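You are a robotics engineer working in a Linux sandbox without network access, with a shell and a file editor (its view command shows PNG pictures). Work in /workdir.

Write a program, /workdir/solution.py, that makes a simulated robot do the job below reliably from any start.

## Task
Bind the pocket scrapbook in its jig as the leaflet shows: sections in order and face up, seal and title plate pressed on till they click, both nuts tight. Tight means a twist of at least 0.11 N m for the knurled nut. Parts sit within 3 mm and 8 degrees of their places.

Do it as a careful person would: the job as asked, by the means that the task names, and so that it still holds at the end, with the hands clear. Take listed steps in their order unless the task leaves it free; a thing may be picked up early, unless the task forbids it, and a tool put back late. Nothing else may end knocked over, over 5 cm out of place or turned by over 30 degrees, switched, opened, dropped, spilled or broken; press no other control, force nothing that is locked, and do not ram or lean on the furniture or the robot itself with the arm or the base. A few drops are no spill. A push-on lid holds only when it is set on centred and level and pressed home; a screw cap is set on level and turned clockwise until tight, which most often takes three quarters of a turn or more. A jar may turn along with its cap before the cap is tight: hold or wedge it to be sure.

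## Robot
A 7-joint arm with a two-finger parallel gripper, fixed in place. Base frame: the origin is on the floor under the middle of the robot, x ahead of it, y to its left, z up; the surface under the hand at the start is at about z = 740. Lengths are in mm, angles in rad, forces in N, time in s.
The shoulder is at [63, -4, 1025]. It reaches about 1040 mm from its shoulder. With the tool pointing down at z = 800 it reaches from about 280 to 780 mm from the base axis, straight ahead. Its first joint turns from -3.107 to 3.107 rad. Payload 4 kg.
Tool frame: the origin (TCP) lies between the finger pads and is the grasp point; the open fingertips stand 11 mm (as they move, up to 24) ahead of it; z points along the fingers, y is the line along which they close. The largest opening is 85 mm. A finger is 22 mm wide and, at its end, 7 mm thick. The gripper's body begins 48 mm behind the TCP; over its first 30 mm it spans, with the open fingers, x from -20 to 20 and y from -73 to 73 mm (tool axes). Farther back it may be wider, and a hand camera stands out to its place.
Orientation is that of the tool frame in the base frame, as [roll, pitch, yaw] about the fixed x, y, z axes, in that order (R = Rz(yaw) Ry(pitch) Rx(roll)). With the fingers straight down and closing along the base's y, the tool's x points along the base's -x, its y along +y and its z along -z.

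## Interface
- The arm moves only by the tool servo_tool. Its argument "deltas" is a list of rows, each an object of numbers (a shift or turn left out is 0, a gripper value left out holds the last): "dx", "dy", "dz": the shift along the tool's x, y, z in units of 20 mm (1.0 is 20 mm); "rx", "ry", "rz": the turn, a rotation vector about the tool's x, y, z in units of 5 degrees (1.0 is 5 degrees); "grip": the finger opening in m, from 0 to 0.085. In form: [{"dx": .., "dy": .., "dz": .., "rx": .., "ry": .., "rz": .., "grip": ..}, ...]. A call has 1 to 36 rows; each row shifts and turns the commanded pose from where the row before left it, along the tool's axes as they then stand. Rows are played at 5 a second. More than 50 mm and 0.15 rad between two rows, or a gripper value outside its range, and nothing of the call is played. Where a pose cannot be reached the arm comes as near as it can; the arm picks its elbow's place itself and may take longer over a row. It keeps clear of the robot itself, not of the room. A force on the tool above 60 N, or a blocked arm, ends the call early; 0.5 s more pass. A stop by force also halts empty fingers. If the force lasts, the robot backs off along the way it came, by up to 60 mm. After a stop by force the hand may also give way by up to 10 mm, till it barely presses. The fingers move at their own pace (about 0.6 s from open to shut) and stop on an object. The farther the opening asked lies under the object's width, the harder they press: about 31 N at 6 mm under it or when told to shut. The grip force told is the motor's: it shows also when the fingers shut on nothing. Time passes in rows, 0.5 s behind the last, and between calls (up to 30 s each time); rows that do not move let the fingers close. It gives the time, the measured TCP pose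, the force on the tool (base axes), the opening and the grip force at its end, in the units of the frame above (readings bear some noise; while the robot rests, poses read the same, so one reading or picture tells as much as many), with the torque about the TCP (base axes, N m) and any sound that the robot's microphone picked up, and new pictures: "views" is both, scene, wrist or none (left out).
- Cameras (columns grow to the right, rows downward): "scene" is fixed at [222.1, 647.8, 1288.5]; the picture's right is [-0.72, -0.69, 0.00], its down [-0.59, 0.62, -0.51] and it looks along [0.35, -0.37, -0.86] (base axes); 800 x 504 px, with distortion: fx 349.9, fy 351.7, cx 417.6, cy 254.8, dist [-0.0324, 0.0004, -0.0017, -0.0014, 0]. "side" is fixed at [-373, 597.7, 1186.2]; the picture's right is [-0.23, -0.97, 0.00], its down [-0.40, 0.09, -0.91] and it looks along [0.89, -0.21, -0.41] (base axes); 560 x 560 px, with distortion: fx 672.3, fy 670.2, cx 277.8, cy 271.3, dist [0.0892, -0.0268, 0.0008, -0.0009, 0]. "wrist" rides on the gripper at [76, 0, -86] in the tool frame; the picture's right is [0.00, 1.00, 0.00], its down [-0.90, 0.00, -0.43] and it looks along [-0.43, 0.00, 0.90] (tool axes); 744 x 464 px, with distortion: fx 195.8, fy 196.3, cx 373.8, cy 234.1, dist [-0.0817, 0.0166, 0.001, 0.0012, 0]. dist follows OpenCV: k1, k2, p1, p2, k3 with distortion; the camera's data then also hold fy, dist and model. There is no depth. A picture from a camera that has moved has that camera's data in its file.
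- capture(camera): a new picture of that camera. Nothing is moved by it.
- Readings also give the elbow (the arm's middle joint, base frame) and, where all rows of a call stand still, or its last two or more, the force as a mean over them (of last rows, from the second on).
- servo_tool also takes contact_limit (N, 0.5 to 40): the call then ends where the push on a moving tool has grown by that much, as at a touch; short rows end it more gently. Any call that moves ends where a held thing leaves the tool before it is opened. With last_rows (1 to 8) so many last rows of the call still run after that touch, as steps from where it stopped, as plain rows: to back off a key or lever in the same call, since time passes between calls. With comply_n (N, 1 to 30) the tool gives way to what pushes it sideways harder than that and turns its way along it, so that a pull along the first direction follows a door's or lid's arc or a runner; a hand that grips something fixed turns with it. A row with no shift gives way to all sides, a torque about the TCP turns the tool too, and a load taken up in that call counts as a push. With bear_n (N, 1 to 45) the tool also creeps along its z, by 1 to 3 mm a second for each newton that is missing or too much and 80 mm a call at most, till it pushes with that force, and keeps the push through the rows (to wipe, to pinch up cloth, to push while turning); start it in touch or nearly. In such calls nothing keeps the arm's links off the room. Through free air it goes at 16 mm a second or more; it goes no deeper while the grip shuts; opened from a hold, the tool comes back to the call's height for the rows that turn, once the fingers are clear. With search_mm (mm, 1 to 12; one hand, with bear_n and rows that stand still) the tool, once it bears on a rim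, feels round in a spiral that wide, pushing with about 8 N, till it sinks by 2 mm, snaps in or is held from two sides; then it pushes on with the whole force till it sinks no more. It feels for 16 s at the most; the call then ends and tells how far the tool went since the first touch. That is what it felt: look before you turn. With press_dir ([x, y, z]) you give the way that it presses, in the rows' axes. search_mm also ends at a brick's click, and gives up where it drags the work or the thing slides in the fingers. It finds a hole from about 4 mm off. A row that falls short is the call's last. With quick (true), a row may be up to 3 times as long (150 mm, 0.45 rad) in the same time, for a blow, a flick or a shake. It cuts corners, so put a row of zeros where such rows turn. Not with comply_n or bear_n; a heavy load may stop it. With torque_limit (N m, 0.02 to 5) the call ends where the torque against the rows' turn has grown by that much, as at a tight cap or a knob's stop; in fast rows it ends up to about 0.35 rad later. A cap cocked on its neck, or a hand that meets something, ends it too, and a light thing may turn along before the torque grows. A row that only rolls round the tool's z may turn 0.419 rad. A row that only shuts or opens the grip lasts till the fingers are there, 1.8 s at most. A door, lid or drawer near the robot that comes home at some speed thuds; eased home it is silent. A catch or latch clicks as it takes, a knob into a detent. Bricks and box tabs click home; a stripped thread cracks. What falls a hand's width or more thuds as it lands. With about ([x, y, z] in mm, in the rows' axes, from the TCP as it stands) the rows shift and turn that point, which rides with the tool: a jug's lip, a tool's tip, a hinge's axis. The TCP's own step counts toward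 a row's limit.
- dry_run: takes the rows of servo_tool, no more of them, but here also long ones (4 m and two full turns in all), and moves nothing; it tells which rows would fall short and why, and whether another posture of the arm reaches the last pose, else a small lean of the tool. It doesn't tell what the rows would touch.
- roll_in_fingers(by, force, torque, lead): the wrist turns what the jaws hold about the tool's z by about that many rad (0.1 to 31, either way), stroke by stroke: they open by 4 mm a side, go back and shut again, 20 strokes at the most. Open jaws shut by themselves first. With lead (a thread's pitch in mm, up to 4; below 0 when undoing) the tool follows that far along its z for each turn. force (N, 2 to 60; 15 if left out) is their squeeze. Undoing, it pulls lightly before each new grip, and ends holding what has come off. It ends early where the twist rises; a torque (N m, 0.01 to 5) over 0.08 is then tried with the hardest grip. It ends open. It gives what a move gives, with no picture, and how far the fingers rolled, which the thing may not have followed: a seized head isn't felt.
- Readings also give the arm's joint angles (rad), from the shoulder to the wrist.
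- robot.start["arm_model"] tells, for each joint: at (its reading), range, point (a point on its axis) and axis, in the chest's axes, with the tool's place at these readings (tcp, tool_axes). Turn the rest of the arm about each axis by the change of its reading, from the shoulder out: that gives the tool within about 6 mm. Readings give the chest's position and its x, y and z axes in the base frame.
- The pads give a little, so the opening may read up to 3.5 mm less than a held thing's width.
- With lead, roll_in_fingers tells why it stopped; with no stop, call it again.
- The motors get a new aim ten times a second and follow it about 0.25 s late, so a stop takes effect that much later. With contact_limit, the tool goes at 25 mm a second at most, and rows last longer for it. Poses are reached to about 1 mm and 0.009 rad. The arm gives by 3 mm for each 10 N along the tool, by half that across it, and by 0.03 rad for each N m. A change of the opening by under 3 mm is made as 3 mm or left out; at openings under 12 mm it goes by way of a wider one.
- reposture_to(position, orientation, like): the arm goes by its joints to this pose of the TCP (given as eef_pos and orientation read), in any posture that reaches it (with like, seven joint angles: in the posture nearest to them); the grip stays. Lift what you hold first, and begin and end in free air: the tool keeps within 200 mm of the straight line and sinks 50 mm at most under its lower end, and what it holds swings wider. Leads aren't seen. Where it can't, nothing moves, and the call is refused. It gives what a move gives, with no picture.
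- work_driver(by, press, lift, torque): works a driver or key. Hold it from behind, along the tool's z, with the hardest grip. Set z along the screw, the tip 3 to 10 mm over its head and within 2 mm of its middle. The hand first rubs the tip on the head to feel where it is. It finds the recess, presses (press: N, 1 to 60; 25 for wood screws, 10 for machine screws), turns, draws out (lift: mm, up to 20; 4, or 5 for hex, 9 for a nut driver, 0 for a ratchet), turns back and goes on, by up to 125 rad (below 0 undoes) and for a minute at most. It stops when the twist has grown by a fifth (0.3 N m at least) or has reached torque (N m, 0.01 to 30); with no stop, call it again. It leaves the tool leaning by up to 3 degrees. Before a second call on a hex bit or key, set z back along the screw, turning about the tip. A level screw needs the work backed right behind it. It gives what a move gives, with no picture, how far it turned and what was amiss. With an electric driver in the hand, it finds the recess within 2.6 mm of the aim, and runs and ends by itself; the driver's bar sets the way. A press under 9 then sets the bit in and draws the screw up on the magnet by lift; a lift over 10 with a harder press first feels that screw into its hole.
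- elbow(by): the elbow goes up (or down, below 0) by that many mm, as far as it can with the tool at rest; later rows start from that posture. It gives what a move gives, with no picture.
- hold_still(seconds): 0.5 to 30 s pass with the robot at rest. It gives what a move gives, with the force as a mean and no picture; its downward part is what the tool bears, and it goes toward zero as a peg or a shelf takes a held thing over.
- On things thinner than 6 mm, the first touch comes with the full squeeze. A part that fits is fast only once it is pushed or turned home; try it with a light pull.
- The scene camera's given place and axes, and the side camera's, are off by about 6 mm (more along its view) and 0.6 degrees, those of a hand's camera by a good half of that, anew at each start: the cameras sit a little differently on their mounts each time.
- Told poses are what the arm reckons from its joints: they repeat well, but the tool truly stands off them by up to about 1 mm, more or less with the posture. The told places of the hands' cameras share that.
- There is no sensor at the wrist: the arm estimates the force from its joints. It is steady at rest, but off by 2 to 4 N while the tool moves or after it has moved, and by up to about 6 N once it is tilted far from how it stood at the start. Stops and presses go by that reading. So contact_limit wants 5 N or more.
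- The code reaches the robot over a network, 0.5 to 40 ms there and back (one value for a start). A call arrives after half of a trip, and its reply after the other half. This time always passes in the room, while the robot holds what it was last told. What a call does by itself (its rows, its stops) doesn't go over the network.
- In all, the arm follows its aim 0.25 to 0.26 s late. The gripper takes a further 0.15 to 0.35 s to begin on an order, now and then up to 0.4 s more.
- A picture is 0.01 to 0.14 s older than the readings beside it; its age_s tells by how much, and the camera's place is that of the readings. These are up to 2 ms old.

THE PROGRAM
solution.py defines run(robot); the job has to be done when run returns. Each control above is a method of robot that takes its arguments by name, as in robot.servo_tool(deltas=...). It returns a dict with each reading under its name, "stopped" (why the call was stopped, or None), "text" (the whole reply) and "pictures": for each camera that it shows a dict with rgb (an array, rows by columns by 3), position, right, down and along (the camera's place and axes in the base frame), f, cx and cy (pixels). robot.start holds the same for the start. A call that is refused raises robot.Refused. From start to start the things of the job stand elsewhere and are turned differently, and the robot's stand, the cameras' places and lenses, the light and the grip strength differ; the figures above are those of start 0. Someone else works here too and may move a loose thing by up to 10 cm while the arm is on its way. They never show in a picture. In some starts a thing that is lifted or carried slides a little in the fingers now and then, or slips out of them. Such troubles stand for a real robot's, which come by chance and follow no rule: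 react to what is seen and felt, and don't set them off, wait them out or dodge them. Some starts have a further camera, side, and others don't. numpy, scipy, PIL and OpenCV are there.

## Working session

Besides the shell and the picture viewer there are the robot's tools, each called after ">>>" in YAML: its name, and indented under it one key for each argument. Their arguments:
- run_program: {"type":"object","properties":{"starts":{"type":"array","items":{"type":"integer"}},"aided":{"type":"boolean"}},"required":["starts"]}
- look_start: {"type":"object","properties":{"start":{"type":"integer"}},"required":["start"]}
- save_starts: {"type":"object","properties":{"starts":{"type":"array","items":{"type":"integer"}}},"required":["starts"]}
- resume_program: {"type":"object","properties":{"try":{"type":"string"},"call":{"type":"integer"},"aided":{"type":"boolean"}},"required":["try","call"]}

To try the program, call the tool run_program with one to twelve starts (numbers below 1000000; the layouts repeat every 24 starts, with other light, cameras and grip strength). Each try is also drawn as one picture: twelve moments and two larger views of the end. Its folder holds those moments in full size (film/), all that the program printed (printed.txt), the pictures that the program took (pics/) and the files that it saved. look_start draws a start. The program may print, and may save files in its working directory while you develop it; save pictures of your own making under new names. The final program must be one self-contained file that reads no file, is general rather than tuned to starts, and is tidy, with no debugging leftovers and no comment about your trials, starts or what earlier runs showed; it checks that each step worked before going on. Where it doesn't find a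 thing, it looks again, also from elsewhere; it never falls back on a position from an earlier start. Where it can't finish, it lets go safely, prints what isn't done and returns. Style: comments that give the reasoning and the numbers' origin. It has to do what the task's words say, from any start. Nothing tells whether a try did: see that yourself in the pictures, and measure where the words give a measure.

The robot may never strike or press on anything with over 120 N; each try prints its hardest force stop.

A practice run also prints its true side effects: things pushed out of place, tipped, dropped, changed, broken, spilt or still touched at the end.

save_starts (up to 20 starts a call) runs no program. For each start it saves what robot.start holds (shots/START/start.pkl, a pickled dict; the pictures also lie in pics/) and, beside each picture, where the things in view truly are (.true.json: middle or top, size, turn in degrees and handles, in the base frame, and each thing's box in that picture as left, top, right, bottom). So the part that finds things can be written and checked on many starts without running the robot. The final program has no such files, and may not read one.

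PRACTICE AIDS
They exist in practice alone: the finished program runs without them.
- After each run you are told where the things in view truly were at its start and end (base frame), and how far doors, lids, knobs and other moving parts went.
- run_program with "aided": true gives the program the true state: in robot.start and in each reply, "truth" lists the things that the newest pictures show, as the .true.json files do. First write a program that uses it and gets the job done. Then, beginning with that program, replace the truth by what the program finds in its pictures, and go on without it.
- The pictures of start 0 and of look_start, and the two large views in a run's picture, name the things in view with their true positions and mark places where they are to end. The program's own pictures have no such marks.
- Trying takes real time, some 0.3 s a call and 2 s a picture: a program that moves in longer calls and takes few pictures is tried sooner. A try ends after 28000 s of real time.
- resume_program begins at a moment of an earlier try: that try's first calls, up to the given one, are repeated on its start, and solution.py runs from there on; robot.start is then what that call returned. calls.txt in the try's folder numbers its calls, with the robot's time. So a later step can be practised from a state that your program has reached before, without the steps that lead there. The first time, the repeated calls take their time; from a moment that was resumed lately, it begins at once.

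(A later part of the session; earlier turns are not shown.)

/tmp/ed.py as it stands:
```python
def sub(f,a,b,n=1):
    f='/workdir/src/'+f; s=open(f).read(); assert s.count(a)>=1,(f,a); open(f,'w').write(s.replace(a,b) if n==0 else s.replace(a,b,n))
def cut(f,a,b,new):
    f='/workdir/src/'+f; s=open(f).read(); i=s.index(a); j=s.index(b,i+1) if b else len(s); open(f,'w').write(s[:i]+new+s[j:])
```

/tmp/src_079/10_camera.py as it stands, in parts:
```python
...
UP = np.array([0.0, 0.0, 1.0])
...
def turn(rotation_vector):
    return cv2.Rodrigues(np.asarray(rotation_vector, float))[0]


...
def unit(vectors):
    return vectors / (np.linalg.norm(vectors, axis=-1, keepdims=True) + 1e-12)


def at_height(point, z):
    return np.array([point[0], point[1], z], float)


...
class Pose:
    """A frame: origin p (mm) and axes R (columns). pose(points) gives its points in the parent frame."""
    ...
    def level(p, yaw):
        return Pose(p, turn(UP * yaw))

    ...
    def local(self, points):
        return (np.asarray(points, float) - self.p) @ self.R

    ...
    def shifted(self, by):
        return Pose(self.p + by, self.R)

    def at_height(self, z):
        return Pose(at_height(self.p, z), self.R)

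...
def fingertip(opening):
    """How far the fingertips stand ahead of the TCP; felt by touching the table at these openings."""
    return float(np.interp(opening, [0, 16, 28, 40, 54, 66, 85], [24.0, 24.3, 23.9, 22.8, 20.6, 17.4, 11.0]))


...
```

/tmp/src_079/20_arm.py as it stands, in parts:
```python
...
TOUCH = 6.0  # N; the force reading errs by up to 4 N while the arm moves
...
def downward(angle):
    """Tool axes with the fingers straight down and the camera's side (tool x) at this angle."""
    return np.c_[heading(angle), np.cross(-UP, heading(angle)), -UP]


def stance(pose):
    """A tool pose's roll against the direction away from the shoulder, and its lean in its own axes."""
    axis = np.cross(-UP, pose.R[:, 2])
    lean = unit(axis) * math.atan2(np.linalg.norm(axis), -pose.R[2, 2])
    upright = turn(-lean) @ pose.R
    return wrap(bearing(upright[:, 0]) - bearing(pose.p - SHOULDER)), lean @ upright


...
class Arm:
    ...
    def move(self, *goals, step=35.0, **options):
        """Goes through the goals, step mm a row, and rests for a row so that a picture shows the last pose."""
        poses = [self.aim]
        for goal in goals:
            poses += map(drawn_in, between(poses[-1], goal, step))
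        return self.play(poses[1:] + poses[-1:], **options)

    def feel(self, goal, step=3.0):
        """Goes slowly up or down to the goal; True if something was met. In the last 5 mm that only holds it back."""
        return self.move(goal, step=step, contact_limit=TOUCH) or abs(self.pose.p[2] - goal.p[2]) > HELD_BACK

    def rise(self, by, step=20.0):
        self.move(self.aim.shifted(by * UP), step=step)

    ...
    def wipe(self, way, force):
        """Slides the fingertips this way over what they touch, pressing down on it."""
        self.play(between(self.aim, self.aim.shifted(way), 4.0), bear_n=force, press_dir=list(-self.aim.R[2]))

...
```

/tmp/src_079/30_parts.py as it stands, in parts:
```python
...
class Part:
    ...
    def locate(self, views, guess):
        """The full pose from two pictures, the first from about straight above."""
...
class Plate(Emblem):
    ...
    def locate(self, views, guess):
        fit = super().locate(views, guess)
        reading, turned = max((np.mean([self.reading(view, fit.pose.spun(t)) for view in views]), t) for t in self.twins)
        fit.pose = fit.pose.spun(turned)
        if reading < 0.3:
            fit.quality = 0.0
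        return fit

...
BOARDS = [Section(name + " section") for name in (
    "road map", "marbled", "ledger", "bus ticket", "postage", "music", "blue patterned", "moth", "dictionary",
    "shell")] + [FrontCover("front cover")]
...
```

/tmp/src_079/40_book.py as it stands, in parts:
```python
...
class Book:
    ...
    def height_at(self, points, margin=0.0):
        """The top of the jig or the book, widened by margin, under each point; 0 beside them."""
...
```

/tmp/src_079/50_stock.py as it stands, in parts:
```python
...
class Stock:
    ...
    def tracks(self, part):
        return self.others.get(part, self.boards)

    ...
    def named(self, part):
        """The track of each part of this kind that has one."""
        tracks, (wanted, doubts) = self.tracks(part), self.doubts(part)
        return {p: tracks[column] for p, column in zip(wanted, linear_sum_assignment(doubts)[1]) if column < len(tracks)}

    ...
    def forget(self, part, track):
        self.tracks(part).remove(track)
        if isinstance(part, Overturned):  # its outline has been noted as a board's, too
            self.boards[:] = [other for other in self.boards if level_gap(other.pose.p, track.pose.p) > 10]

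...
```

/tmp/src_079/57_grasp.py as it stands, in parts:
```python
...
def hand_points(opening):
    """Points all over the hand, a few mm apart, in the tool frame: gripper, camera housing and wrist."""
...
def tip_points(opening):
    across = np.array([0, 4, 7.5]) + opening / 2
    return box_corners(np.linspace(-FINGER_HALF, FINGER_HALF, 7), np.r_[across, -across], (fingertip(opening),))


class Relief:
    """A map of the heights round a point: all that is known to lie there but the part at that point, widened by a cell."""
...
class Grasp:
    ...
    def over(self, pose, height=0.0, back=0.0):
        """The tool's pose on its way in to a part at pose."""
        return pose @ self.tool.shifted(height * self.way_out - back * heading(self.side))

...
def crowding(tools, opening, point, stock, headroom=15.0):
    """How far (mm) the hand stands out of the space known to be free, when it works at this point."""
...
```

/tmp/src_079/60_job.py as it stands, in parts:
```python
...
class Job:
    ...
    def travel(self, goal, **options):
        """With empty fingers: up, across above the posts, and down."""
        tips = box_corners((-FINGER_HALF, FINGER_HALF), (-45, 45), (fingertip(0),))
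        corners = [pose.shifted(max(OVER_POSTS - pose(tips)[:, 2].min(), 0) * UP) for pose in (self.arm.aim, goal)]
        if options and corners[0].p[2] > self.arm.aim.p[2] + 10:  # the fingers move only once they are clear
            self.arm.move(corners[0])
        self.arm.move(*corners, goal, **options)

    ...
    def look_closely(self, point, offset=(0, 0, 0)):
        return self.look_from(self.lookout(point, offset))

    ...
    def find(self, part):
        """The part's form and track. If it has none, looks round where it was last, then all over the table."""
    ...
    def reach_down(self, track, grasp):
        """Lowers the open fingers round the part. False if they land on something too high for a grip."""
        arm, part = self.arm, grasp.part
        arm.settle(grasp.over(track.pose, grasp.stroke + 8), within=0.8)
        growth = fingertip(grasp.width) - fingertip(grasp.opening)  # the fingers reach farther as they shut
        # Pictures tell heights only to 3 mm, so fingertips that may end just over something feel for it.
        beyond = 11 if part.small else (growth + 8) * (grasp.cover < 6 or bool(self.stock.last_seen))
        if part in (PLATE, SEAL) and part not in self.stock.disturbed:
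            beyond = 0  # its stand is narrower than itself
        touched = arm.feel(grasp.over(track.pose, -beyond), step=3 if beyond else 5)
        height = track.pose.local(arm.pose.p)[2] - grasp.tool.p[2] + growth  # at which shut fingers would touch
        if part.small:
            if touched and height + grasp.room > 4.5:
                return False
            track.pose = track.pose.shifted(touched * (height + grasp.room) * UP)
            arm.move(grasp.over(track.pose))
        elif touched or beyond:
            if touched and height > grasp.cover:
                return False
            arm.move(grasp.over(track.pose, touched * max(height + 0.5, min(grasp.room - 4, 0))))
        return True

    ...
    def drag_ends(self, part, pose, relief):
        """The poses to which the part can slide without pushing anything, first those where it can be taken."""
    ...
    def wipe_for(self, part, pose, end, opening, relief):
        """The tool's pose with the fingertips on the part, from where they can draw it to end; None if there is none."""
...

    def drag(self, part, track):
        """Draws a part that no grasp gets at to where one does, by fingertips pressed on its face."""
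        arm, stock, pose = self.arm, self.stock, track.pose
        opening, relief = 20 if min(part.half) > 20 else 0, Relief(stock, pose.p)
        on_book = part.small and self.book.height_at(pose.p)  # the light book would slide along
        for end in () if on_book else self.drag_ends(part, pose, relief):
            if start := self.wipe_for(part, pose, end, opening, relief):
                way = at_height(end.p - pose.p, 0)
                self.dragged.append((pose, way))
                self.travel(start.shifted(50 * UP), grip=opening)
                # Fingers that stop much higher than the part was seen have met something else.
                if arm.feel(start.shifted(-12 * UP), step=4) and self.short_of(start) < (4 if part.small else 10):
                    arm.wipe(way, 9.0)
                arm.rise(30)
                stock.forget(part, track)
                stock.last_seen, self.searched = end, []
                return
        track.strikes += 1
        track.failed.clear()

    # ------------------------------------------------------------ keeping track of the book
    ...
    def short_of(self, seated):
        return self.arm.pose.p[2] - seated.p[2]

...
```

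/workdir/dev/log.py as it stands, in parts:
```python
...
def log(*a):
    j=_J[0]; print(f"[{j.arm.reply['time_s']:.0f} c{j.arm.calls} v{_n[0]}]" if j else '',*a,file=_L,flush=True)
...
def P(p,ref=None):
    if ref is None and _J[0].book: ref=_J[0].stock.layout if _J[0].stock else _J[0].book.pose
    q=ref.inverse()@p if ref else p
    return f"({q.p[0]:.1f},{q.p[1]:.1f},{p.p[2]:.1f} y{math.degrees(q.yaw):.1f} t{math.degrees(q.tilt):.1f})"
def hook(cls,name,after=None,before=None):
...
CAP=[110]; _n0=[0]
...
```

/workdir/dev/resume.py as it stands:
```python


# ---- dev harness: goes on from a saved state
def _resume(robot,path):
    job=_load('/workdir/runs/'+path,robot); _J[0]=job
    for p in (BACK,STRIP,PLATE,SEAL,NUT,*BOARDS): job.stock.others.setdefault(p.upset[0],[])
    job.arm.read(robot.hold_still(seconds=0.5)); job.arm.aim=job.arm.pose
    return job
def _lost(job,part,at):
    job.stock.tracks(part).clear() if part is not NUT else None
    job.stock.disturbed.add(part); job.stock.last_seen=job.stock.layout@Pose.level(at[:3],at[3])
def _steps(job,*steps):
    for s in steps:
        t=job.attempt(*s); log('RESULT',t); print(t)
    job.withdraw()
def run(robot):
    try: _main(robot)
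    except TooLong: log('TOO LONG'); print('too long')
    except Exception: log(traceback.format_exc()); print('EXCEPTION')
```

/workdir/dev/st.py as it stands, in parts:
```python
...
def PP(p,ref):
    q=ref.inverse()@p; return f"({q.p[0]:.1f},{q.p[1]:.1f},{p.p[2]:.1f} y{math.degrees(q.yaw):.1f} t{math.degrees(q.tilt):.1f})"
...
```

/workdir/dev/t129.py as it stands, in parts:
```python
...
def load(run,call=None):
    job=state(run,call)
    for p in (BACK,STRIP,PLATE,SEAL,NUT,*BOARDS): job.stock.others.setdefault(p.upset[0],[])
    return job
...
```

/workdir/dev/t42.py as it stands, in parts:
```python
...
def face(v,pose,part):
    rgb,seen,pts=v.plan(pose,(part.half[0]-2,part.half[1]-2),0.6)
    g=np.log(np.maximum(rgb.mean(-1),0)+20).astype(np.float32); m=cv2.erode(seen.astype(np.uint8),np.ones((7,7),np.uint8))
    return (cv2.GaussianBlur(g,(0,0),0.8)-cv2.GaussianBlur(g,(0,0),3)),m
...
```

```bash
cd /workdir && cat > /tmp/e1.py <<'EOF'
import sys; sys.path.insert(0,'/tmp')
from ed import *
sub('60_job.py','''        growth = fingertip(grasp.width) - fingertip(grasp.opening)  # the fingers reach farther as they shut
''','''        # The fingers reach farther as they shut, but the lower one of a leaning hand also lifts off the table.
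        growth = fingertip(grasp.width) - fingertip(grasp.opening)
        growth -= (grasp.opening - grasp.width) / 2 * abs(grasp.over(track.pose).R[2, 1]) * (not part.small)
''')
sub('60_job.py','''    def drag(self, part, track):
        """Draws a part that no grasp gets at to where one does, by fingertips pressed on its face."""
        arm, stock, pose = self.arm, self.stock, track.pose
        opening, relief = 20 if min(part.half) > 20 else 0, Relief(stock, pose.p)
        on_book = part.small and self.book.height_at(pose.p)  # the light book would slide along
        for end in () if on_book else self.drag_ends(part, pose, relief):
            if start := self.wipe_for(part, pose, end, opening, relief):
                way = at_height(end.p - pose.p, 0)
                self.dragged.append((pose, way))
                self.travel(start.shifted(50 * UP), grip=opening)
                # Fingers that stop much higher than the part was seen have met something else.
                if arm.feel(start.shifted(-12 * UP), step=4) and self.short_of(start) < (4 if part.small else 10):
                    arm.wipe(way, 9.0)
                arm.rise(30)
                stock.forget(part, track)
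                stock.last_seen, self.searched = end, []
                return
        track.strikes += 1
        track.failed.clear()
''','''    def wipe(self, part, pose, way, end, relief):
        """Draws the part this way by fingertips pressed on its face. False if the hand has no room for that."""
        arm, opening = self.arm, 20 if min(part.half) > 20 else 0
        if not (start := self.wipe_for(part, pose, end, opening, relief)):
            return False
        self.travel(start.shifted(50 * UP), grip=opening)
        # Fingers that stop much higher than the part was seen have met something else.
        if arm.feel(start.shifted(-12 * UP), step=4) and self.short_of(start) < (4 if part.small else 10):
            arm.wipe(way, 9.0)
        return True

    def shove_for(self, part, pose, way, relief):
        """The tool's pose with the shut fingers behind the middle of an edge, to push it this way; None if there is none."""
        along = unit(way) @ pose.R
        if np.abs(along[:2]).min() > 0.3:  # pushed at a corner, it would only turn
            return None
        axis = np.argmax(np.abs(along[:2]))
        back, points = -np.sign(along[axis]) * np.eye(3)[axis], hand_points(0)
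        away = unit(np.cross(UP, pose.R[:, 2]))  # a turn about this leans the hand away from what props the part
        for degrees, quarters in itertools.product(range(0, 41, 10), range(4)):
            tool = Pose(pose.p, turn(away * math.radians(degrees)) @ downward(pose.yaw + quarters * math.pi / 2))
            tool = tool.shifted(-fingertip(0) * tool.R[:, 2])
            for depth in (6.0, 4.5, 3.0):  # under the face; pictures tell its height to 1.5 mm
                hand = pose.local(tool(points))
                hand[:, 2] -= (sink := hand[np.argmin(hand[:, 2]), 2] + depth)
                behind = part.half[axis] + 3 - (hand[hand[:, 2] < 2] @ back).min()
                start = tool.shifted(pose.R @ (behind * back - sink * UP))
                tools = [start.shifted(shift) for shift in (50 * UP, *np.linspace(way, 0, 12))]
                hand = np.vstack([tool(points) for tool in tools])
                if (all(map(in_reach, tools)) and relief.depth(hand) < -0.5
                        and crowding(tools[:2], 0, pose.p, self.stock, 5) < 20):
                    return start
        return None

    def shove(self, part, pose, way, _, relief):
        """Pushes a leaning board this way by its edge. False if the hand has no room for that."""
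        if part.small or pose.tilt < 0.12 or not (start := self.shove_for(part, pose, way, relief)):
            return False
        self.travel(start.shifted(50 * UP), grip=0)
        if not self.arm.feel(start, step=4) or self.short_of(start) < 2:
            self.arm.move(start.shifted(way), step=4, contact_limit=TOUCH)
        return True

    def drag(self, part, track):
        """Moves a part that no grasp gets at to where one does. Fingertips slip on one that leans, so that is pushed."""
        stock, pose = self.stock, track.pose
        relief = Relief(stock, pose.p)
        on_book = part.small and self.book.height_at(pose.p)  # the light book would slide along
        for means in (self.shove,) * bool(pose.tilt > 0.12 and not part.small) + (self.wipe,) * (not on_book):
            for end in self.drag_ends(part, pose, relief):
                if means(part, pose, at_height(end.p - pose.p, 0), end, relief):
                    self.dragged.append((pose, at_height(end.p - pose.p, 0)))
                    self.arm.rise(30)
                    stock.forget(part, track)
                    stock.last_seen, self.searched = end, []
                    return
        track.strikes += 1
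        track.failed.clear()
''')
EOF
python /tmp/e1.py; grep -n "wipe\|drag" dev/log.py | cut -c1-220; sed -n 1,30p dev/t129.py
```

```text
116:hook(Job,'drag',before=lambda self,part,track:log(' DRAG',part.name,P(track.pose)))
119:hook(Arm,'wipe',lambda r,self,way,force:log('  wiped',way,P(self.pose),self.reply['force']))
from st import *
def load(run,call=None):
    job=state(run,call)
    for p in (BACK,STRIP,PLATE,SEAL,NUT,*BOARDS): job.stock.others.setdefault(p.upset[0],[])
    return job
def scan(run,call,part,ns,half=270,rests=(TABLE,RAILS),forms=None):
    job=load(run,call); job.stock.last_seen=job.stock.layout
    for n in ns:
        v=lv(pick(run,n),None)
        for form in forms or (part,*part.upset):
            job.stock.others[form]=[]; t=time.time()
            r=job.stock.note(v,form,v.camera.p,half,rests)
            if r: print(n,form.name,[(PP(t.pose,job.stock.layout),round(float(t.quality),2)) for t in r],f'{time.time()-t:.1f}s',flush=True)
if __name__=='__main__':
    scan('035_start223',441,STRIP,[155,156,157,158,159,160,173,174,175,176,177,178,179,180],forms=STRIP.upset)
    scan('034_start213',488,PLATE,[165,166,167,170,172,173,174,175,176,177,178])
```

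```bash
cd /workdir && cat > /tmp/e2.py <<'EOF'
import sys; sys.path.insert(0,'/tmp')
from ed import *
sub('60_job.py','''    def wipe(self, part, pose, way, end, relief):
        """Draws the part this way by fingertips pressed on its face. False if the hand has no room for that."""
''','''    def wipe(self, part, pose, end, relief):
        """Draws the part to end by fingertips pressed on its face. False if the hand has no room for that."""
''')
sub('60_job.py','''            arm.wipe(way, 9.0)
        return True
''','''            arm.wipe(at_height(end.p - pose.p, 0), 9.0)
        return True
''')
sub('60_job.py','''    def shove(self, part, pose, way, _, relief):
        """Pushes a leaning board this way by its edge. False if the hand has no room for that."""
        if part.small or pose.tilt < 0.12 or not (start := self.shove_for(part, pose, way, relief)):
            return False
''','''    def shove(self, part, pose, end, relief):
        """Pushes the part to end by its edge. False if the hand has no room for that."""
        way = at_height(end.p - pose.p, 0)
        if not (start := self.shove_for(part, pose, way, relief)):
            return False
''')
sub('60_job.py','''                if means(part, pose, at_height(end.p - pose.p, 0), end, relief):
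''','''                if means(part, pose, end, relief):
''')
sub('60_job.py','''                hand[:, 2] -= (sink := hand[np.argmin(hand[:, 2]), 2] + depth)
                behind = part.half[axis] + 3 - (hand[hand[:, 2] < 2] @ back).min()
''','''                sink = hand[:, 2].min() + depth
                behind = part.half[axis] + 3 - (hand[hand[:, 2] - sink < 2] @ back).min()
''')
EOF
python /tmp/e2.py; cat >> dev/log.py <<'EOF'
hook(Job,'shove',lambda r,self,part,pose,end,relief:r and log('  shoved',(self.stock.layout.local(end.p)-self.stock.layout.local(pose.p)).round(),P(self.arm.pose),self.arm.reply['force']))
EOF
bash dev/build.sh dev/log.py; cd dev; sed -n 1,25p st.py; ls ../runs/055_start250/state*.pkl ../runs/074_start290/state*.pkl 2>/dev/null | tr '\n' ' '; grep -n "== thread bus\|== thread front" ../runs/055_start250/log.txt ../runs/074_start290/log.txt
```

```text
2897 solution.py
from t61 import *
import pickle
_PARTS={p.name:p for p in [v for v in list(globals().values()) if isinstance(v,Part)]+BOARDS+[f for q in (BACK,STRIP,PLATE,SEAL,NUT,*BOARDS) for f in q.upset]}
G=globals()
def state(run,call=None):
    fs=sorted(glob.glob(f'/workdir/runs/{run}/state*.pkl'),key=lambda f:int(f.split('state')[-1][:-4]))
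    f=[f for f in fs if call is None or int(f.split('state')[-1][:-4])<=call][-1]
    class U(pickle.Unpickler):
        def persistent_load(self,n): return G[n[2:]] if n[:2]=='C:' else None if n in('ROBOT','REPLY') else [] if n=='VIEWS' else _PARTS[n]
    return U(open(f,'rb')).load()
def PP(p,ref):
    q=ref.inverse()@p; return f"({q.p[0]:.1f},{q.p[1]:.1f},{p.p[2]:.1f} y{math.degrees(q.yaw):.1f} t{math.degrees(q.tilt):.1f})"
def overlay(job,v,z=743,half=(400,230),step=0.6,at=(0,0)):
    lay=job.stock.layout; c=(lay@Pose((*at,0))).at_height(z); rgb,_,_=v.plan(c,half,step); im=np.ascontiguousarray(rgb[::-1,:,::-1].clip(0,255).astype(np.uint8))
    def px(p): q=c.local(p); return (int(round((q[0]+half[0])/step)),int(round((half[1]-q[1])/step)))
    for pose,h in job.stock.blocks(np.zeros(3)):
        if abs(pose.p[2]-z)<1:
            pts=[px(pose((a*h[0],b*h[1],0))) for a,b in((1,1),(1,-1),(-1,-1),(-1,1))]; cv2.polylines(im,[np.array(pts)],True,(255,0,0),1)
    return im
../runs/055_start250/state0.pkl ../runs/055_start250/state129.pkl ../runs/055_start250/state17.pkl ../runs/055_start250/state181.pkl ../runs/055_start250/state208.pkl ../runs/055_start250/state235.pkl ../runs/055_start250/state260.pkl ../runs/074_start290/state0.pkl ../runs/074_start290/state115.pkl ../runs/074_start290/state152.pkl ../runs/074_start290/state17.pkl ../runs/074_start290/state206.pkl ../runs/074_start290/state232.pkl ../runs/074_start290/state256.pkl ../runs/074_start290/state279.pkl ../runs/074_start290/state354.pkl ../runs/074_start290/state382.pkl ../runs/074_start290/state404.pkl ../runs/074_start290/state428.pkl ../runs/074_start290/state489.pkl ../runs/074_start290/state513.pkl ../runs/074_start290/state648.pkl ../runs/074_start290/state711.pkl ../runs/074_start290/state742.pkl ../runs/074_start290/state773.pkl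 ../runs/074_start290/state833.pkl ../runs/074_start290/state913.pkl ../runs/055_start250/log.txt:109:[350 c260 v81] == thread bus ticket section cpu 41
../runs/074_start290/log.txt:118:[365 c256 v78] == thread bus ticket section cpu 41
../runs/074_start290/log.txt:254:[730 c513 v149] == thread front cover cpu 95
```

```bash
cd /workdir/dev && cat > t140.py <<'EOF'
from t129 import *
def mk(job,x,y,z,yaw,tilt,down):
    L=job.stock.layout
    # tilt toward layout direction down (+1: low edge on +x)
    R=L.R@turn((0,math.radians(tilt*down),0))@turn(UP*math.radians(yaw))
    return Pose(at_height(L((x,y,0)),z),R)
for run,call,part,args in (('079_start308',227,BOARDS[5],(-72.4,-30.7,754.5,0,21.5,-1)),('055_start250',260,BOARDS[3],(-65.2,30.2,755,180,25.9,-1)),('055_start250',260,BOARDS[3],(-71,30.2,754.4,180,21.5,-1)),('074_start290',513,BOARDS[-1],(67.5,-31.5,753.8,3,26.6,1))):
    job=load(run,call); job.stock.tracks(part)
    pose=mk(job,*args); t=job.stock.named(part).get(part)
    if t: job.stock.forget(part,t)
    relief=Relief(job.stock,pose.p); print(run,part.name,PP(pose,job.stock.layout))
    t0=time.time()
    for k,end in enumerate(job.drag_ends(part,pose,relief)):
        way=at_height(end.p-pose.p,0); s=job.shove_for(part,pose,way,relief)
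        print('  ',PP(end,job.stock.layout),s and (PP(s,job.stock.layout),'tip',job.stock.layout.local(s((0,0,24))).round(1),'roll',round(math.degrees(stance(s)[0]))),f'{time.time()-t0:.1f}s')
        if k>6: break
EOF
python t140.py
```

```text
079_start308 music section (-72.4,-30.7,754.5 y-0.0 t21.5)
   (-97.4,-30.7,744.4 y-0.0 t0.0) ('(-44.9,-30.7,790.5 y0.0 t0.0)', 'tip', array([-44.9, -30.7,   8.5]), 'roll', -58) 0.3s
   (-90.1,-13.0,744.4 y-0.0 t0.0) None 0.7s
   (-90.1,-48.4,744.4 y-0.0 t0.0) None 1.0s
   (-107.8,4.7,744.4 y-0.0 t0.0) None 1.1s
   (-97.4,-30.7,744.4 y0.0 t0.0) ('(-44.9,-30.7,790.5 y0.0 t0.0)', 'tip', array([-44.9, -30.7,   8.5]), 'roll', -58) 3.6s
   (-72.4,-55.7,744.4 y0.0 t0.0) ('(-71.7,32.8,776.7 y0.0 t0.0)', 'tip', array([-71.7,  32.8,  -5.3]), 'roll', -64) 5.3s
   (-90.1,-13.0,744.4 y0.0 t0.0) None 5.6s
   (-90.1,-48.4,744.4 y0.0 t0.0) None 5.9sTraceback (most recent call last):
  File "/workdir/dev/t140.py", line 11, in <module>
    relief=Relief(job.stock,pose.p); print(run,part.name,PP(pose,job.stock.layout))
  File "/workdir/src/57_grasp.py", line 35, in __init__
    tops += [box_height(pose, half, points) for pose, half in stock.blocks(centre)
                                                              ~~~~~~~~~~~~^^^^^^^^
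  File "/workdir/src/50_stock.py", line 215, in blocks
    return floors + rails + self.tray + self.stand + parts
                                        ^^^^^^^^^^
AttributeError: 'Stock' object has no attribute 'stand'
```

```bash
cd /workdir && cat > /tmp/e3.py <<'EOF'
import sys; sys.path.insert(0,'/tmp')
from ed import *
cut('60_job.py','''        for degrees, quarters in itertools.product(range(0, 41, 10), range(4)):''','''                tools = [start.shifted(shift) for shift in (50 * UP, *np.linspace(way, 0, 12))]''','''        for degrees, quarters in itertools.product(range(0, 41, 10), (1, 3, 0, 2)):
            tool = Pose(pose.p, turn(away * math.radians(degrees)) @ downward(pose.yaw + quarters * math.pi / 2))
            tips = pose.local(tool(tip_points(0)))
            leading = tips[tips @ back < (tips @ back).min() + 1].mean(0)
            for depth in (6.0, 4.5, 3.0):  # of the leading tip under the face, whose height pictures tell to 1.5 mm
                hand = pose.local(tool(points)) - leading - depth * UP
                behind = part.half[axis] + 2.5 - (hand[hand[:, 2] < 1] @ back).min()
                start = tool.shifted(pose.R @ (behind * back - leading - depth * UP))
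''')
EOF
python /tmp/e3.py; grep -n "def shove_for" -A26 src/60_job.py; cd dev; sed -i 's/job=load(run,call); job.stock.tracks(part)/job=load(run,call); job.stock.__dict__.setdefault("stand",[])/' t140.py; python t140.py
```

```text
499:    def shove_for(self, part, pose, way, relief):
500-        """The tool's pose with the shut fingers behind the middle of an edge, to push it this way; None if there is none."""
501-        along = unit(way) @ pose.R
502-        if np.abs(along[:2]).min() > 0.3:  # pushed at a corner, it would only turn
503-            return None
504-        axis = np.argmax(np.abs(along[:2]))
505-        back, points = -np.sign(along[axis]) * np.eye(3)[axis], hand_points(0)
506-        away = unit(np.cross(UP, pose.R[:, 2]))  # a turn about this leans the hand away from what props the part
507-        for degrees, quarters in itertools.product(range(0, 41, 10), (1, 3, 0, 2)):
508-            tool = Pose(pose.p, turn(away * math.radians(degrees)) @ downward(pose.yaw + quarters * math.pi / 2))
509-            tips = pose.local(tool(tip_points(0)))
510-            leading = tips[tips @ back < (tips @ back).min() + 1].mean(0)
511-            for depth in (6.0, 4.5, 3.0):  # of the leading tip under the face, whose height pictures tell to 1.5 mm
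512-                hand = pose.local(tool(points)) - leading - depth * UP
513-                behind = part.half[axis] + 2.5 - (hand[hand[:, 2] < 1] @ back).min()
514-                start = tool.shifted(pose.R @ (behind * back - leading - depth * UP))
515-                tools = [start.shifted(shift) for shift in (50 * UP, *np.linspace(way, 0, 12))]
516-                hand = np.vstack([tool(points) for tool in tools])
517-                if (all(map(in_reach, tools)) and relief.depth(hand) < -0.5
518-                        and crowding(tools[:2], 0, pose.p, self.stock, 5) < 20):
519-                    return start
520-        return None
521-
522-    def shove(self, part, pose, end, relief):
523-        """Pushes the part to end by its edge. False if the hand has no room for that."""
524-        way = at_height(end.p - pose.p, 0)
525-        if not (start := self.shove_for(part, pose, way, relief)):
079_start308 music section (-72.4,-30.7,754.5 y-0.0 t21.5)
   (-97.4,-30.7,744.4 y-0.0 t0.0) ('(-45.0,-30.7,787.6 y90.0 t20.0)', 'tip', array([-36.8, -30.7,   7.1]), 'roll', 32) 0.3s
   (-90.1,-13.0,744.4 y-0.0 t0.0) None 0.7s
   (-90.1,-48.4,744.4 y-0.0 t0.0) None 0.9s
   (-107.8,4.7,744.4 y-0.0 t0.0) None 1.1s
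   (-97.4,-30.7,744.4 y0.0 t0.0) ('(-45.0,-30.7,787.6 y90.0 t20.0)', 'tip', array([-36.8, -30.7,   7.1]), 'roll', 32) 3.4s
   (-72.4,-55.7,744.4 y0.0 t0.0) ('(-70.8,35.8,774.3 y90.0 t0.0)', 'tip', array([-70.8,  35.8,  -7.7]), 'roll', 26) 4.9s
   (-90.1,-13.0,744.4 y0.0 t0.0) None 5.2s
   (-90.1,-48.4,744.4 y0.0 t0.0) None 5.5s
055_start250 bus ticket section (-65.2,30.2,755.0 y180.0 t25.9)
   (-115.2,30.2,744.4 y-180.0 t0.0) None 1.1s
   (-82.9,47.9,744.4 y-180.0 t0.0) None 1.4s
   (-140.2,30.2,744.4 y-180.0 t0.0) None 2.2s
   (-100.6,65.6,744.4 y-180.0 t0.0) None 2.3s
   (-100.6,-5.2,744.4 y-180.0 t0.0) None 2.4s
   (-118.2,83.2,744.4 y-180.0 t0.0) None 2.5s
   (-118.2,-22.8,744.4 y-180.0 t0.0) None 2.6s
   (-135.9,100.9,744.4 y-180.0 t0.0) None 2.7s
055_start250 bus ticket section (-71.0,30.2,754.4 y180.0 t21.5)
   (-96.0,30.2,744.4 y180.0 t0.0) ('(-52.1,30.2,785.6 y90.0 t40.0)', 'tip', array([-36.7,  30.2,   9.2]), 'roll', 13) 0.5s
   (-121.0,30.2,744.4 y180.0 t0.0) ('(-52.1,30.2,785.6 y90.0 t40.0)', 'tip', array([-36.7,  30.2,   9.2]), 'roll', 13) 0.7s
   (-88.7,47.9,744.4 y180.0 t0.0) None 0.9s
   (-106.4,65.6,744.4 y180.0 t0.0) None 2.0s
   (-106.4,-5.2,744.4 y180.0 t0.0) None 2.0s
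   (-124.0,83.2,744.4 y180.0 t0.0) None 2.1s
   (-124.0,-22.8,744.4 y180.0 t0.0) None 2.2s
   (-141.7,100.9,744.4 y180.0 t0.0) None 2.3s
074_start290 front cover (67.5,-31.5,753.8 y3.4 t26.6)
   (71.9,-106.4,753.8 y10.7 t11.1) ('(62.2,36.0,775.1 y93.4 t0.0)', 'tip', array([62.2, 36. , -6.9]), 'roll', 43) 0.1s
   (70.4,-81.4,754.2 y7.6 t20.9) ('(62.2,36.0,775.1 y93.4 t0.0)', 'tip', array([62.2, 36. , -6.9]), 'roll', 43) 1.0s
   (69.0,-56.5,754.3 y5.4 t22.7) ('(62.2,36.0,775.1 y93.4 t0.0)', 'tip', array([62.2, 36. , -6.9]), 'roll', 43) 2.5s
   (70.4,-81.4,752.6 y3.9 t25.4) ('(62.2,36.0,775.1 y93.4 t0.0)', 'tip', array([62.2, 36. , -6.9]), 'roll', 43) 2.5s
   (69.0,-56.5,752.7 y3.5 t29.6) ('(62.2,36.0,775.1 y93.4 t0.0)', 'tip', array([62.2, 36. , -6.9]), 'roll', 43) 2.5s
```

```bash
cd /workdir && cat > /tmp/e4.py <<'EOF'
import sys; sys.path.insert(0,'/tmp')
from ed import *
cut('60_job.py','''    def shove_for(self, part, pose, way, relief):''','''    def drag(self, part, track):''','''    def shove_for(self, part, pose, way, relief):
        """The tool's poses for pushing a board this way by the middle of an edge, with shut fingers; None if it can't."""
        along = unit(way) @ pose.R
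        if np.abs(along[:2]).min() > 0.3:  # pushed at a corner, it would only turn
            return None
        axis = np.argmax(np.abs(along[:2]))
        back, points = -np.sign(along[axis]) * np.eye(3)[axis], hand_points(0)
        away = unit(np.cross(UP, pose.R[:, 2]))  # a turn about this leans the hand away from what props the board
        for degrees, quarters in itertools.product(range(0, 41, 10), (1, 3, 0, 2)):
            tool = Pose(pose.p, turn(away * math.radians(degrees)) @ downward(pose.yaw + quarters * math.pi / 2))
            # The leading tip starts 3 mm under the face and 2.5 mm off the edge; pictures tell both to 1.5 mm.
            tips = pose.local(tool(tip_points(0)))
            shift = -tips[tips @ back < (tips @ back).min() + 1].mean(0) - 3 * UP
            hand = pose.local(tool(points)) + shift
            start = tool.shifted(pose.R @ (shift + back * (part.half[axis] + 2.5 - (hand[hand[:, 2] < 1] @ back).min())))
            tools = [start.shifted(shift) for shift in np.linspace(4 * unit(way), way, 12)]
            room = -relief.depth(np.vstack([tool(points) for tool in tools]))
            if (min(room, -relief.depth(start(points))) > 0.5 and crowding(tools[::11], 0, pose.p, self.stock, 5) < 20
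                    and all(map(in_reach, [start.shifted(50 * UP), *tools]))):
                # The edge sinks as it comes off its prop, so the fingers go on as low as they can.
                return [start] + [tool.shifted((1 - room) * UP) for tool in tools[::11]]
        return None

    def shove(self, part, pose, end, relief):
        """Pushes a board to end by its edge. False if the hand has no room for that."""
        if not (tools := self.shove_for(part, pose, at_height(end.p - pose.p, 0), relief)):
            return False
        self.travel(tools[0].shifted(50 * UP), grip=0)
        if not self.arm.feel(tools[0], step=4):
            self.arm.move(*tools[1:], step=3, contact_limit=TOUCH)
        return True

''')
EOF
python /tmp/e4.py; awk 'length>126{print FILENAME": "FNR}' src/*.py; cd dev; sed -i "s/s and (PP(s,job.stock.layout),'tip',job.stock.layout.local(s((0,0,24))).round(1),'roll',round(math.degrees(stance(s)\[0\])))/s and [job.stock.layout.local(q((0,0,24))).round(1).tolist() for q in s]+[PP(s[0],job.stock.layout)]/; s/if k>6: break/if s or k>30: break/" t140.py; python t140.py | grep -v None
cat > /tmp/m.py <<'EOF'
def _main(robot):
    CAP[0]=40
    job=_resume(robot,'079_start308/state227.pkl'); st=job.stock; part=BOARDS[5]
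    t=st.named(part).get(part); st.forget(part,t); st.disturbed.add(part)
    st.last_seen=st.layout@Pose.level((-75,-30,20),0)
    if robot.start['time_s']>349:   # straight to the push
        form,track=job.find(part); job.close_in_=None
        v=job.look_closely(track.pose.p); track.pose=part.locate([v,job.look_closely(track.pose.p,(45,20,-15))],track.pose).pose
        job.drag(form,track)
    _steps(job,(job.thread,part))
EOF
cd /workdir; grep -n "BOARDS =" -A4 src/30_parts.py; sed -n 238,248p runs/079_start308/calls.txt | cut -c1-150; bash dev/build.sh dev/log.py dev/resume.py /tmp/m.py
```

```text
079_start308 music section (-72.4,-30.7,754.5 y-0.0 t21.5)
   (-97.4,-30.7,744.4 y-0.0 t0.0) [[-36.8, -30.7, 7.1], [-40.8, -30.7, 3.9], [-61.8, -30.7, 3.9], '(-45.0,-30.7,787.6 y90.0 t20.0)'] 0.3s
055_start250 bus ticket section (-65.2,30.2,755.0 y180.0 t25.9)
   (-65.2,-69.8,755.9 y-180.0 t27.9) [[-63.9, 95.7, -5.7], [-63.9, 91.7, -17.0], [-63.9, -4.3, -17.0], '(-63.9,95.7,776.3 y-180.0 t0.0)'] 18.2s
055_start250 bus ticket section (-71.0,30.2,754.4 y180.0 t21.5)
   (-96.0,30.2,744.4 y180.0 t0.0) [[-36.7, 30.2, 9.2], [-40.7, 30.2, 5.8], [-61.7, 30.2, 5.8], '(-52.1,30.2,785.6 y90.0 t40.0)'] 0.6s
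074_start290 front cover (67.5,-31.5,753.8 y3.4 t26.6)
   (71.9,-106.4,753.8 y10.7 t11.1) [[62.9, 36.0, -5.6], [63.1, 32.0, -8.0], [67.3, -38.9, -8.0], '(62.9,36.0,776.4 y93.4 t0.0)'] 0.2s
615:BOARDS = [Section(name + " section") for name in (
616-    "road map", "marbled", "ledger", "bus ticket", "postage", "music", "blue patterned", "moth", "dictionary",
617-    "shell")] + [FrontCover("front cover")]
618-for each in BOARDS:
619-    each.upset = (Overturned(each),)
238 338.6 s servo_tool
239 340.7 s servo_tool
240 340.7 s capture
241 343.5 s servo_tool
242 346.4 s servo_tool
243 348.5 s servo_tool
244 348.5 s capture
245 349.7 s servo_tool
246 349.7 s capture
247 354.0 s servo_tool
248 354.0 s capture
2925 solution.py
```

>>> resume_program:
  try: "079_start308"
  call: 247

```text
start 308: the program ran to its end; ended at 654 s after 173 calls; force stops 0; side effects: none; picture: runs/080_start308/film.png
truly, at the start (base frame, mm): binding jig middle [375.0, 470.0, 751.0], turned 0.0 degrees; back cover middle [211.0, 329.0, 783.0], turned 150.0 degrees; road map section middle [583.0, 479.0, 753.0], turned 11.0 degrees; marbled section middle [28.0, 356.0, 753.0], turned 4.0 degrees; ledger section middle [615.0, 342.0, 753.0], turned 15.0 degrees; bus ticket section middle [197.0, 505.0, 753.0], turned 2.0 degrees; postage section middle [668.0, 499.0, 753.0], turned 11.0 degrees; music section middle [116.0, 361.0, 753.0], turned 4.0 degrees; blue patterned section middle [497.0, 458.0, 753.0], turned 15.0 degrees; moth section middle [21.0, 496.0, 753.0], turned 2.0 degrees; dictionary section middle [700.0, 363.0, 753.0], turned 11.0 degrees; shell section middle [109.0, 501.0, 753.0], turned 4.0 degrees; front cover middle [529.0, 322.0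, 753.0], turned 13.0 degrees; brass spine strip middle [430.0, 615.0, 752.0], turned 63.0 degrees; bee seal medallion middle [309.0, 325.0, 754.0], turned 16.0 degrees; title plate middle [371.0, 343.0, 753.0], turned 16.0 degrees
truly, at the end (base frame, mm): binding jig middle [375.0, 470.0, 751.0], turned 0.0 degrees; back cover middle [376.0, 470.0, 790.0], turned 0.0 degrees; road map section middle [375.0, 471.0, 763.0], turned 0.0 degrees; marbled section middle [376.0, 470.0, 768.0], turned 0.0 degrees; ledger section middle [376.0, 470.0, 772.0], turned 0.0 degrees; bus ticket section middle [375.0, 470.0, 776.0], turned 0.0 degrees; postage section middle [376.0, 470.0, 781.0], turned 0.0 degrees; music section middle [376.0, 470.0, 785.0], turned 0.0 degrees; blue patterned section middle [497.0, 458.0, 753.0], turned 15.0 degrees; moth section middle [21.0, 496.0, 753.0], turned 2.0 degrees; dictionary section middle [701.0, 363.0, 753.0], turned 11.0 degrees; shell section middle [109.0, 501.0, 753.0], turned 4.0 degrees; front cover middle [529.0, 322.0, 753.0], turned 13.0 degrees; brass spine strip middle [430.0, 615.0, 752.0], turned 63.0 degrees; bee seal medallion middle [309.0, 325.0, 754.0], turned 16.0 degrees; title plate middle [371.0, 343.0, 753.0], turned 16.0 degrees
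too long
```

```bash
cd /workdir && cut -c1-190 runs/080_start308/log.txt | head -90
```

```text
[358 c232 v2]   locate q 0.47 (175.1,-0.6,743.4 y-167.5 t7.8) from (172.9,0.2,751.8 y-163.9 t2.3)
[358 c232 v2]  DRAG music section (175.1,-0.6,743.4 y-167.5 t7.8)
[358 c232 v2] == thread music section cpu 2
[363 c236 v4]   bookfit 2 [ 0.13 -0.4 ] 0.0 sup 0.73 shown 0.99
[368 c238 v5]   note music section [('(325.2,-106.8,754.8 y11.4 t1.0)', 0.92)]
[374 c240 v6]   note music section [('(122.8,-11.1,755.4 y15.4 t0.2)', 0.97), ('(-266.3,31.0,755.0 y4.2 t0.5)', 0.96), ('(-72.8,-30.6,753.9 y0.1 t21.1)', 0.9), ('(-188.7,-34.8,761.9 y-87.0 t
[374 c240 v6]   note overturned music section [('(-188.0,-34.9,762.6 y-87.1 t4.6)', 0.59)]
[387 c242 v7]   note music section [('(-72.8,-30.6,754.1 y-0.0 t20.9)', 0.96)]
[391 c244 v8]   locate q 0.94 (-72.8,-30.6,754.6 y-0.0 t21.7) from (-72.8,-30.6,754.1 y-0.0 t20.9)
[392 c245 v8]  grasp music section (-72.8,-30.6,754.6 y-0.0 t21.7) side 90 lean [0. 0.] roll 28 cover 1.9 open 68 at [0. 0.] doubt 13.1
[395 c247 v8]   feel reach_down True above goal 7.3 side [-1.79  0.46] F [-0.7, -1.9, -0.8]
[396 c248 v8]   reach_down True (-72.8,-30.6,754.6 y-0.0 t21.7) over goal -0.8
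[397 c249 v8]   grip 44 45.0 [-2.4, -1.2, 1.4]
[399 c250 v8]   grip 68 68.5 [0.3, -1.1, -3.7]
[403 c254 v9]   note music section [('(-70.6,-29.9,754.9 y0.0 t22.2)', 0.96)]
[407 c256 v10]   locate q 0.95 (-70.8,-30.0,755.0 y-0.0 t22.4) from (-70.6,-29.9,754.9 y0.0 t22.2)
[408 c257 v10]  grasp music section (-70.8,-30.0,755.0 y-0.0 t22.4) side 90 lean [0. 0.] roll 28 cover 2.0 open 68 at [ 0. 12.] doubt 12.6
[412 c259 v10]   feel reach_down True above goal 7.4 side [-2.39 -0.  ] F [1.2, -2.3, -1.1]
[412 c260 v10]   reach_down True (-70.8,-30.0,755.0 y-0.0 t22.4) over goal -0.2
[414 c261 v10]   grip 44 45.0 [-2.4, -1.7, 1.9]
[415 c262 v10]   grip 68 68.5 [1.4, -1.2, -2.3]
[420 c266 v11]   note music section [('(-69.9,-28.7,755.1 y0.0 t22.8)', 0.96)]
[423 c268 v12]   locate q 0.95 (-70.1,-28.7,755.2 y0.0 t23.3) from (-69.9,-28.7,755.1 y0.0 t22.8)
[424 c269 v12]  grasp music section (-70.1,-28.7,755.2 y0.0 t23.3) side 90 lean [0. 0.] roll 29 cover 1.8 open 68 at [ -0. -12.] doubt 12.3
[428 c271 v12]   feel reach_down True above goal 7.4 side [-2.64  0.7 ] F [-1.5, -2.4, -2.4]
[429 c272 v12]   reach_down True (-70.1,-28.7,755.2 y0.0 t23.3) over goal 0.1
[430 c273 v12]   grip 44 45.0 [-3.5, -1.4, 1.9]
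[432 c274 v12]   grip 68 68.5 [-2.4, -1.6, -2.4]
[437 c279 v13]   note music section [('(-69.4,-28.6,754.7 y-0.0 t22.6)', 0.96)]
[441 c281 v14]   locate q 0.95 (-69.5,-28.6,754.9 y-0.1 t22.5) from (-69.4,-28.6,754.7 y-0.0 t22.6)
[441 c281 v14]  DRAG music section (-69.5,-28.6,754.9 y-0.1 t22.5)
[453 c283 v14]   feel shove False above goal 0.2 side [0.02 0.16] F [-0.7, 0.3, -0.9]
[454 c284 v14]   shoved [  0. 150.  -1.] (-69.1,-89.9,771.1 y-0.0 t0.2) [-0.3, -2.8, 0.0]
[459 c288 v15]   note overturned music section [('(-193.5,-36.7,759.7 y-87.1 t5.5)', 0.6)]
[464 c291 v16]   note overturned music section [('(-194.0,-37.3,759.0 y-87.0 t10.8)', 0.6)]
[468 c293 v17]   locate q 0.47 (-193.9,-37.4,759.6 y-87.2 t11.9) from (-194.0,-37.3,759.0 y-87.0 t10.8)
[472 c296 v18]   note overturned music section []
[477 c299 v19]   note overturned music section []
[486 c304 v20]   note music section [('(42.8,127.6,762.0 y-115.4 t4.6)', 0.65)]
[486 c304 v20]   note overturned music section []
[495 c306 v21]   note music section [('(-266.3,31.0,755.0 y4.2 t0.5)', 0.96), ('(-73.9,-24.0,754.6 y-0.0 t20.3)', 0.77)]
[495 c306 v21]   note overturned music section []
[503 c308 v22]   note music section [('(-74.0,-24.3,754.2 y0.1 t20.3)', 0.88)]
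[506 c310 v23]   locate q 0.89 (-74.1,-24.3,754.4 y0.1 t21.0) from (-74.0,-24.3,754.2 y0.1 t20.3)
[508 c311 v23]  grasp music section (-74.1,-24.3,754.4 y0.1 t21.0) side 90 lean [0. 0.] roll 28 cover 2.1 open 68 at [0. 0.] doubt 11.6
[512 c314 v23]   feel reach_down True above goal 7.3 side [-2.57  0.23] F [-1.8, -1.3, -0.8]
[513 c315 v23]   reach_down True (-74.1,-24.3,754.4 y0.1 t21.0) over goal -0.3
[514 c316 v23]   grip 44 44.0 [-3.5, -2.1, 3.3]
[516 c317 v23]   grip 68 67.9 [-1.3, -1.7, -1.6]
[520 c321 v24]   note music section [('(-74.1,-24.2,754.2 y0.0 t21.1)', 0.96)]
[523 c323 v25]   locate q 0.91 (-74.0,-24.2,754.5 y0.0 t21.8) from (-74.1,-24.2,754.2 y0.0 t21.1)
[525 c324 v25]  grasp music section (-74.0,-24.2,754.5 y0.0 t21.8) side 90 lean [0. 0.] roll 28 cover 1.8 open 68 at [ -0. -12.] doubt 10.7
[528 c326 v25]   feel reach_down True above goal 7.2 side [-2.25 -0.1 ] F [-0.6, -1.5, -1.1]
[529 c327 v25]   reach_down True (-74.0,-24.2,754.5 y0.0 t21.8) over goal -0.4
[530 c328 v25]   grip 44 44.0 [-0.8, -2.3, 2.9]
[532 c329 v25]   grip 68 67.9 [0.3, -2.7, -1.9]
[536 c333 v26]   note music section [('(-72.3,-23.9,754.6 y0.0 t21.7)', 0.96)]
[540 c335 v27]   locate q 0.91 (-72.2,-23.8,754.1 y0.0 t21.7) from (-72.3,-23.9,754.6 y0.0 t21.7)
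[542 c336 v27]  grasp music section (-72.2,-23.8,754.1 y0.0 t21.7) side 90 lean [2. 3.] roll 29 cover 1.7 open 59 at [ -0. -11.] doubt 10.4
[546 c339 v27]   feel reach_down True above goal 6.9 side [-2.34 -0.8 ] F [-0.7, -2.4, -0.9]
[547 c340 v27]   reach_down True (-72.2,-23.8,754.1 y0.0 t21.7) over goal -0.9
[549 c341 v27] STOP stopped in row 1: the held thing left the tool; the commanded pose is now the measured one (-76.8,-35.5,776.7 y90.8 t19.6) [-1.3, -2.3, -3.2] 45.0
[549 c341 v27] SETBACK stopped in row 1: the held thing left the tool; the commanded pose is now the measured one
[549 c341 v27]  recover NoneType (-76.8,-35.5,776.7 y90.8 t19.6) 45.0
[557 c347 v29]   bookfit 2 [0.14 0.42] -0.0 sup 0.77 shown 0.99
[560 c349 v30]   note music section [('(-75.6,-23.2,753.5 y-0.1 t20.5)', 0.96)]
[564 c351 v31]   locate q 0.96 (-75.5,-23.1,753.4 y0.1 t19.8) from (-75.6,-23.2,753.5 y-0.1 t20.5)
[564 c351 v31]  DRAG music section (-75.5,-23.1,753.4 y0.1 t19.8)
[569 c353 v31]   feel shove False above goal -0.0 side [-0.21 -0.  ] F [-0.4, -1.4, -0.5]
[572 c354 v31]   shoved [-25.  -0.  -9.] (-72.8,-22.8,784.5 y89.9 t20.0) [0.5, -0.4, -2.7]
[576 c358 v32]   note music section [('(-267.0,31.2,754.6 y4.0 t0.5)', 0.97), ('(-76.8,-23.5,746.6 y-0.1 t3.4)', 0.78), ('(-190.1,-34.4,761.5 y-87.0 t4.0)', 0.62)]
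[576 c358 v32]   note overturned music section [('(-193.9,-37.4,759.6 y-87.2 t11.9)', 0.6)]
[587 c360 v33]   note music section [('(-77.0,-23.3,745.5 y-0.1 t1.1)', 0.86)]
[591 c362 v34]   locate q 0.89 (-77.0,-23.4,744.7 y-0.1 t0.0) from (-77.0,-23.3,745.5 y-0.1 t1.1)
[591 c362 v34]  DRAG music section (-77.0,-23.4,744.7 y-0.1 t0.0)
[599 c365 v34]   feel wipe True above goal 12.0 side [ 0.1  -0.03] F [0.6, -3.0, -0.8]
[601 c366 v34]   wiped [-25.     0.11   0.  ] (-96.2,-19.1,770.9 y61.8 t20.8) [7.5, -4.3, 8.9]
[607 c371 v35]   note music section [('(-267.0,31.2,754.6 y4.0 t0.5)', 0.97), ('(-93.0,-21.6,744.6 y-0.2 t0.7)', 0.88), ('(-190.1,-34.4,761.5 y-87.0 t4.0)', 0.62)]
[607 c371 v35]   note overturned music section []
[617 c373 v36]   note music section [('(-92.8,-21.3,744.6 y-0.0 t0.4)', 0.93)]
[620 c375 v37]   locate q 0.9 (-93.0,-21.4,744.8 y-0.1 t0.0) from (-92.8,-21.3,744.6 y-0.0 t0.4)
[622 c376 v37]  grasp music section (-93.0,-21.4,744.8 y-0.1 t0.0) side 90 lean [0. 0.] roll 26 cover 4.3 open 59 at [0. 0.] doubt 15.3
[624 c378 v37]   feel reach_down True above goal 14.9 side [0.35 0.2 ] F [-2.1, -0.6, -1.9]
[624 c378 v37]   reach_down False (-93.0,-21.4,744.8 y-0.1 t0.0) over goal 5.6
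[628 c382 v38]   note music section [('(-93.1,-21.7,744.9 y-0.1 t0.9)', 0.93)]
[631 c384 v39]   locate q 0.91 (-93.0,-21.7,744.9 y-0.2 t0.1) from (-93.1,-21.7,744.9 y-0.1 t0.9)
[633 c385 v39]  grasp music section (-93.0,-21.7,744.9 y-0.2 t0.1) side 90 lean [0. 0.] roll 27 cover 4.4 open 59 at [ -0. -12.] doubt 15.6
[636 c387 v39]   feel reach_down True above goal 7.6 side [0.27 0.16] F [-0.7, -1.0, 1.4]
[637 c388 v39]   reach_down True (-93.0,-21.7,744.9 y-0.2 t0.1) over goal 0.2
[638 c389 v39]   grip 44 53.9 [-1.3, -1.6, -0.6]
```

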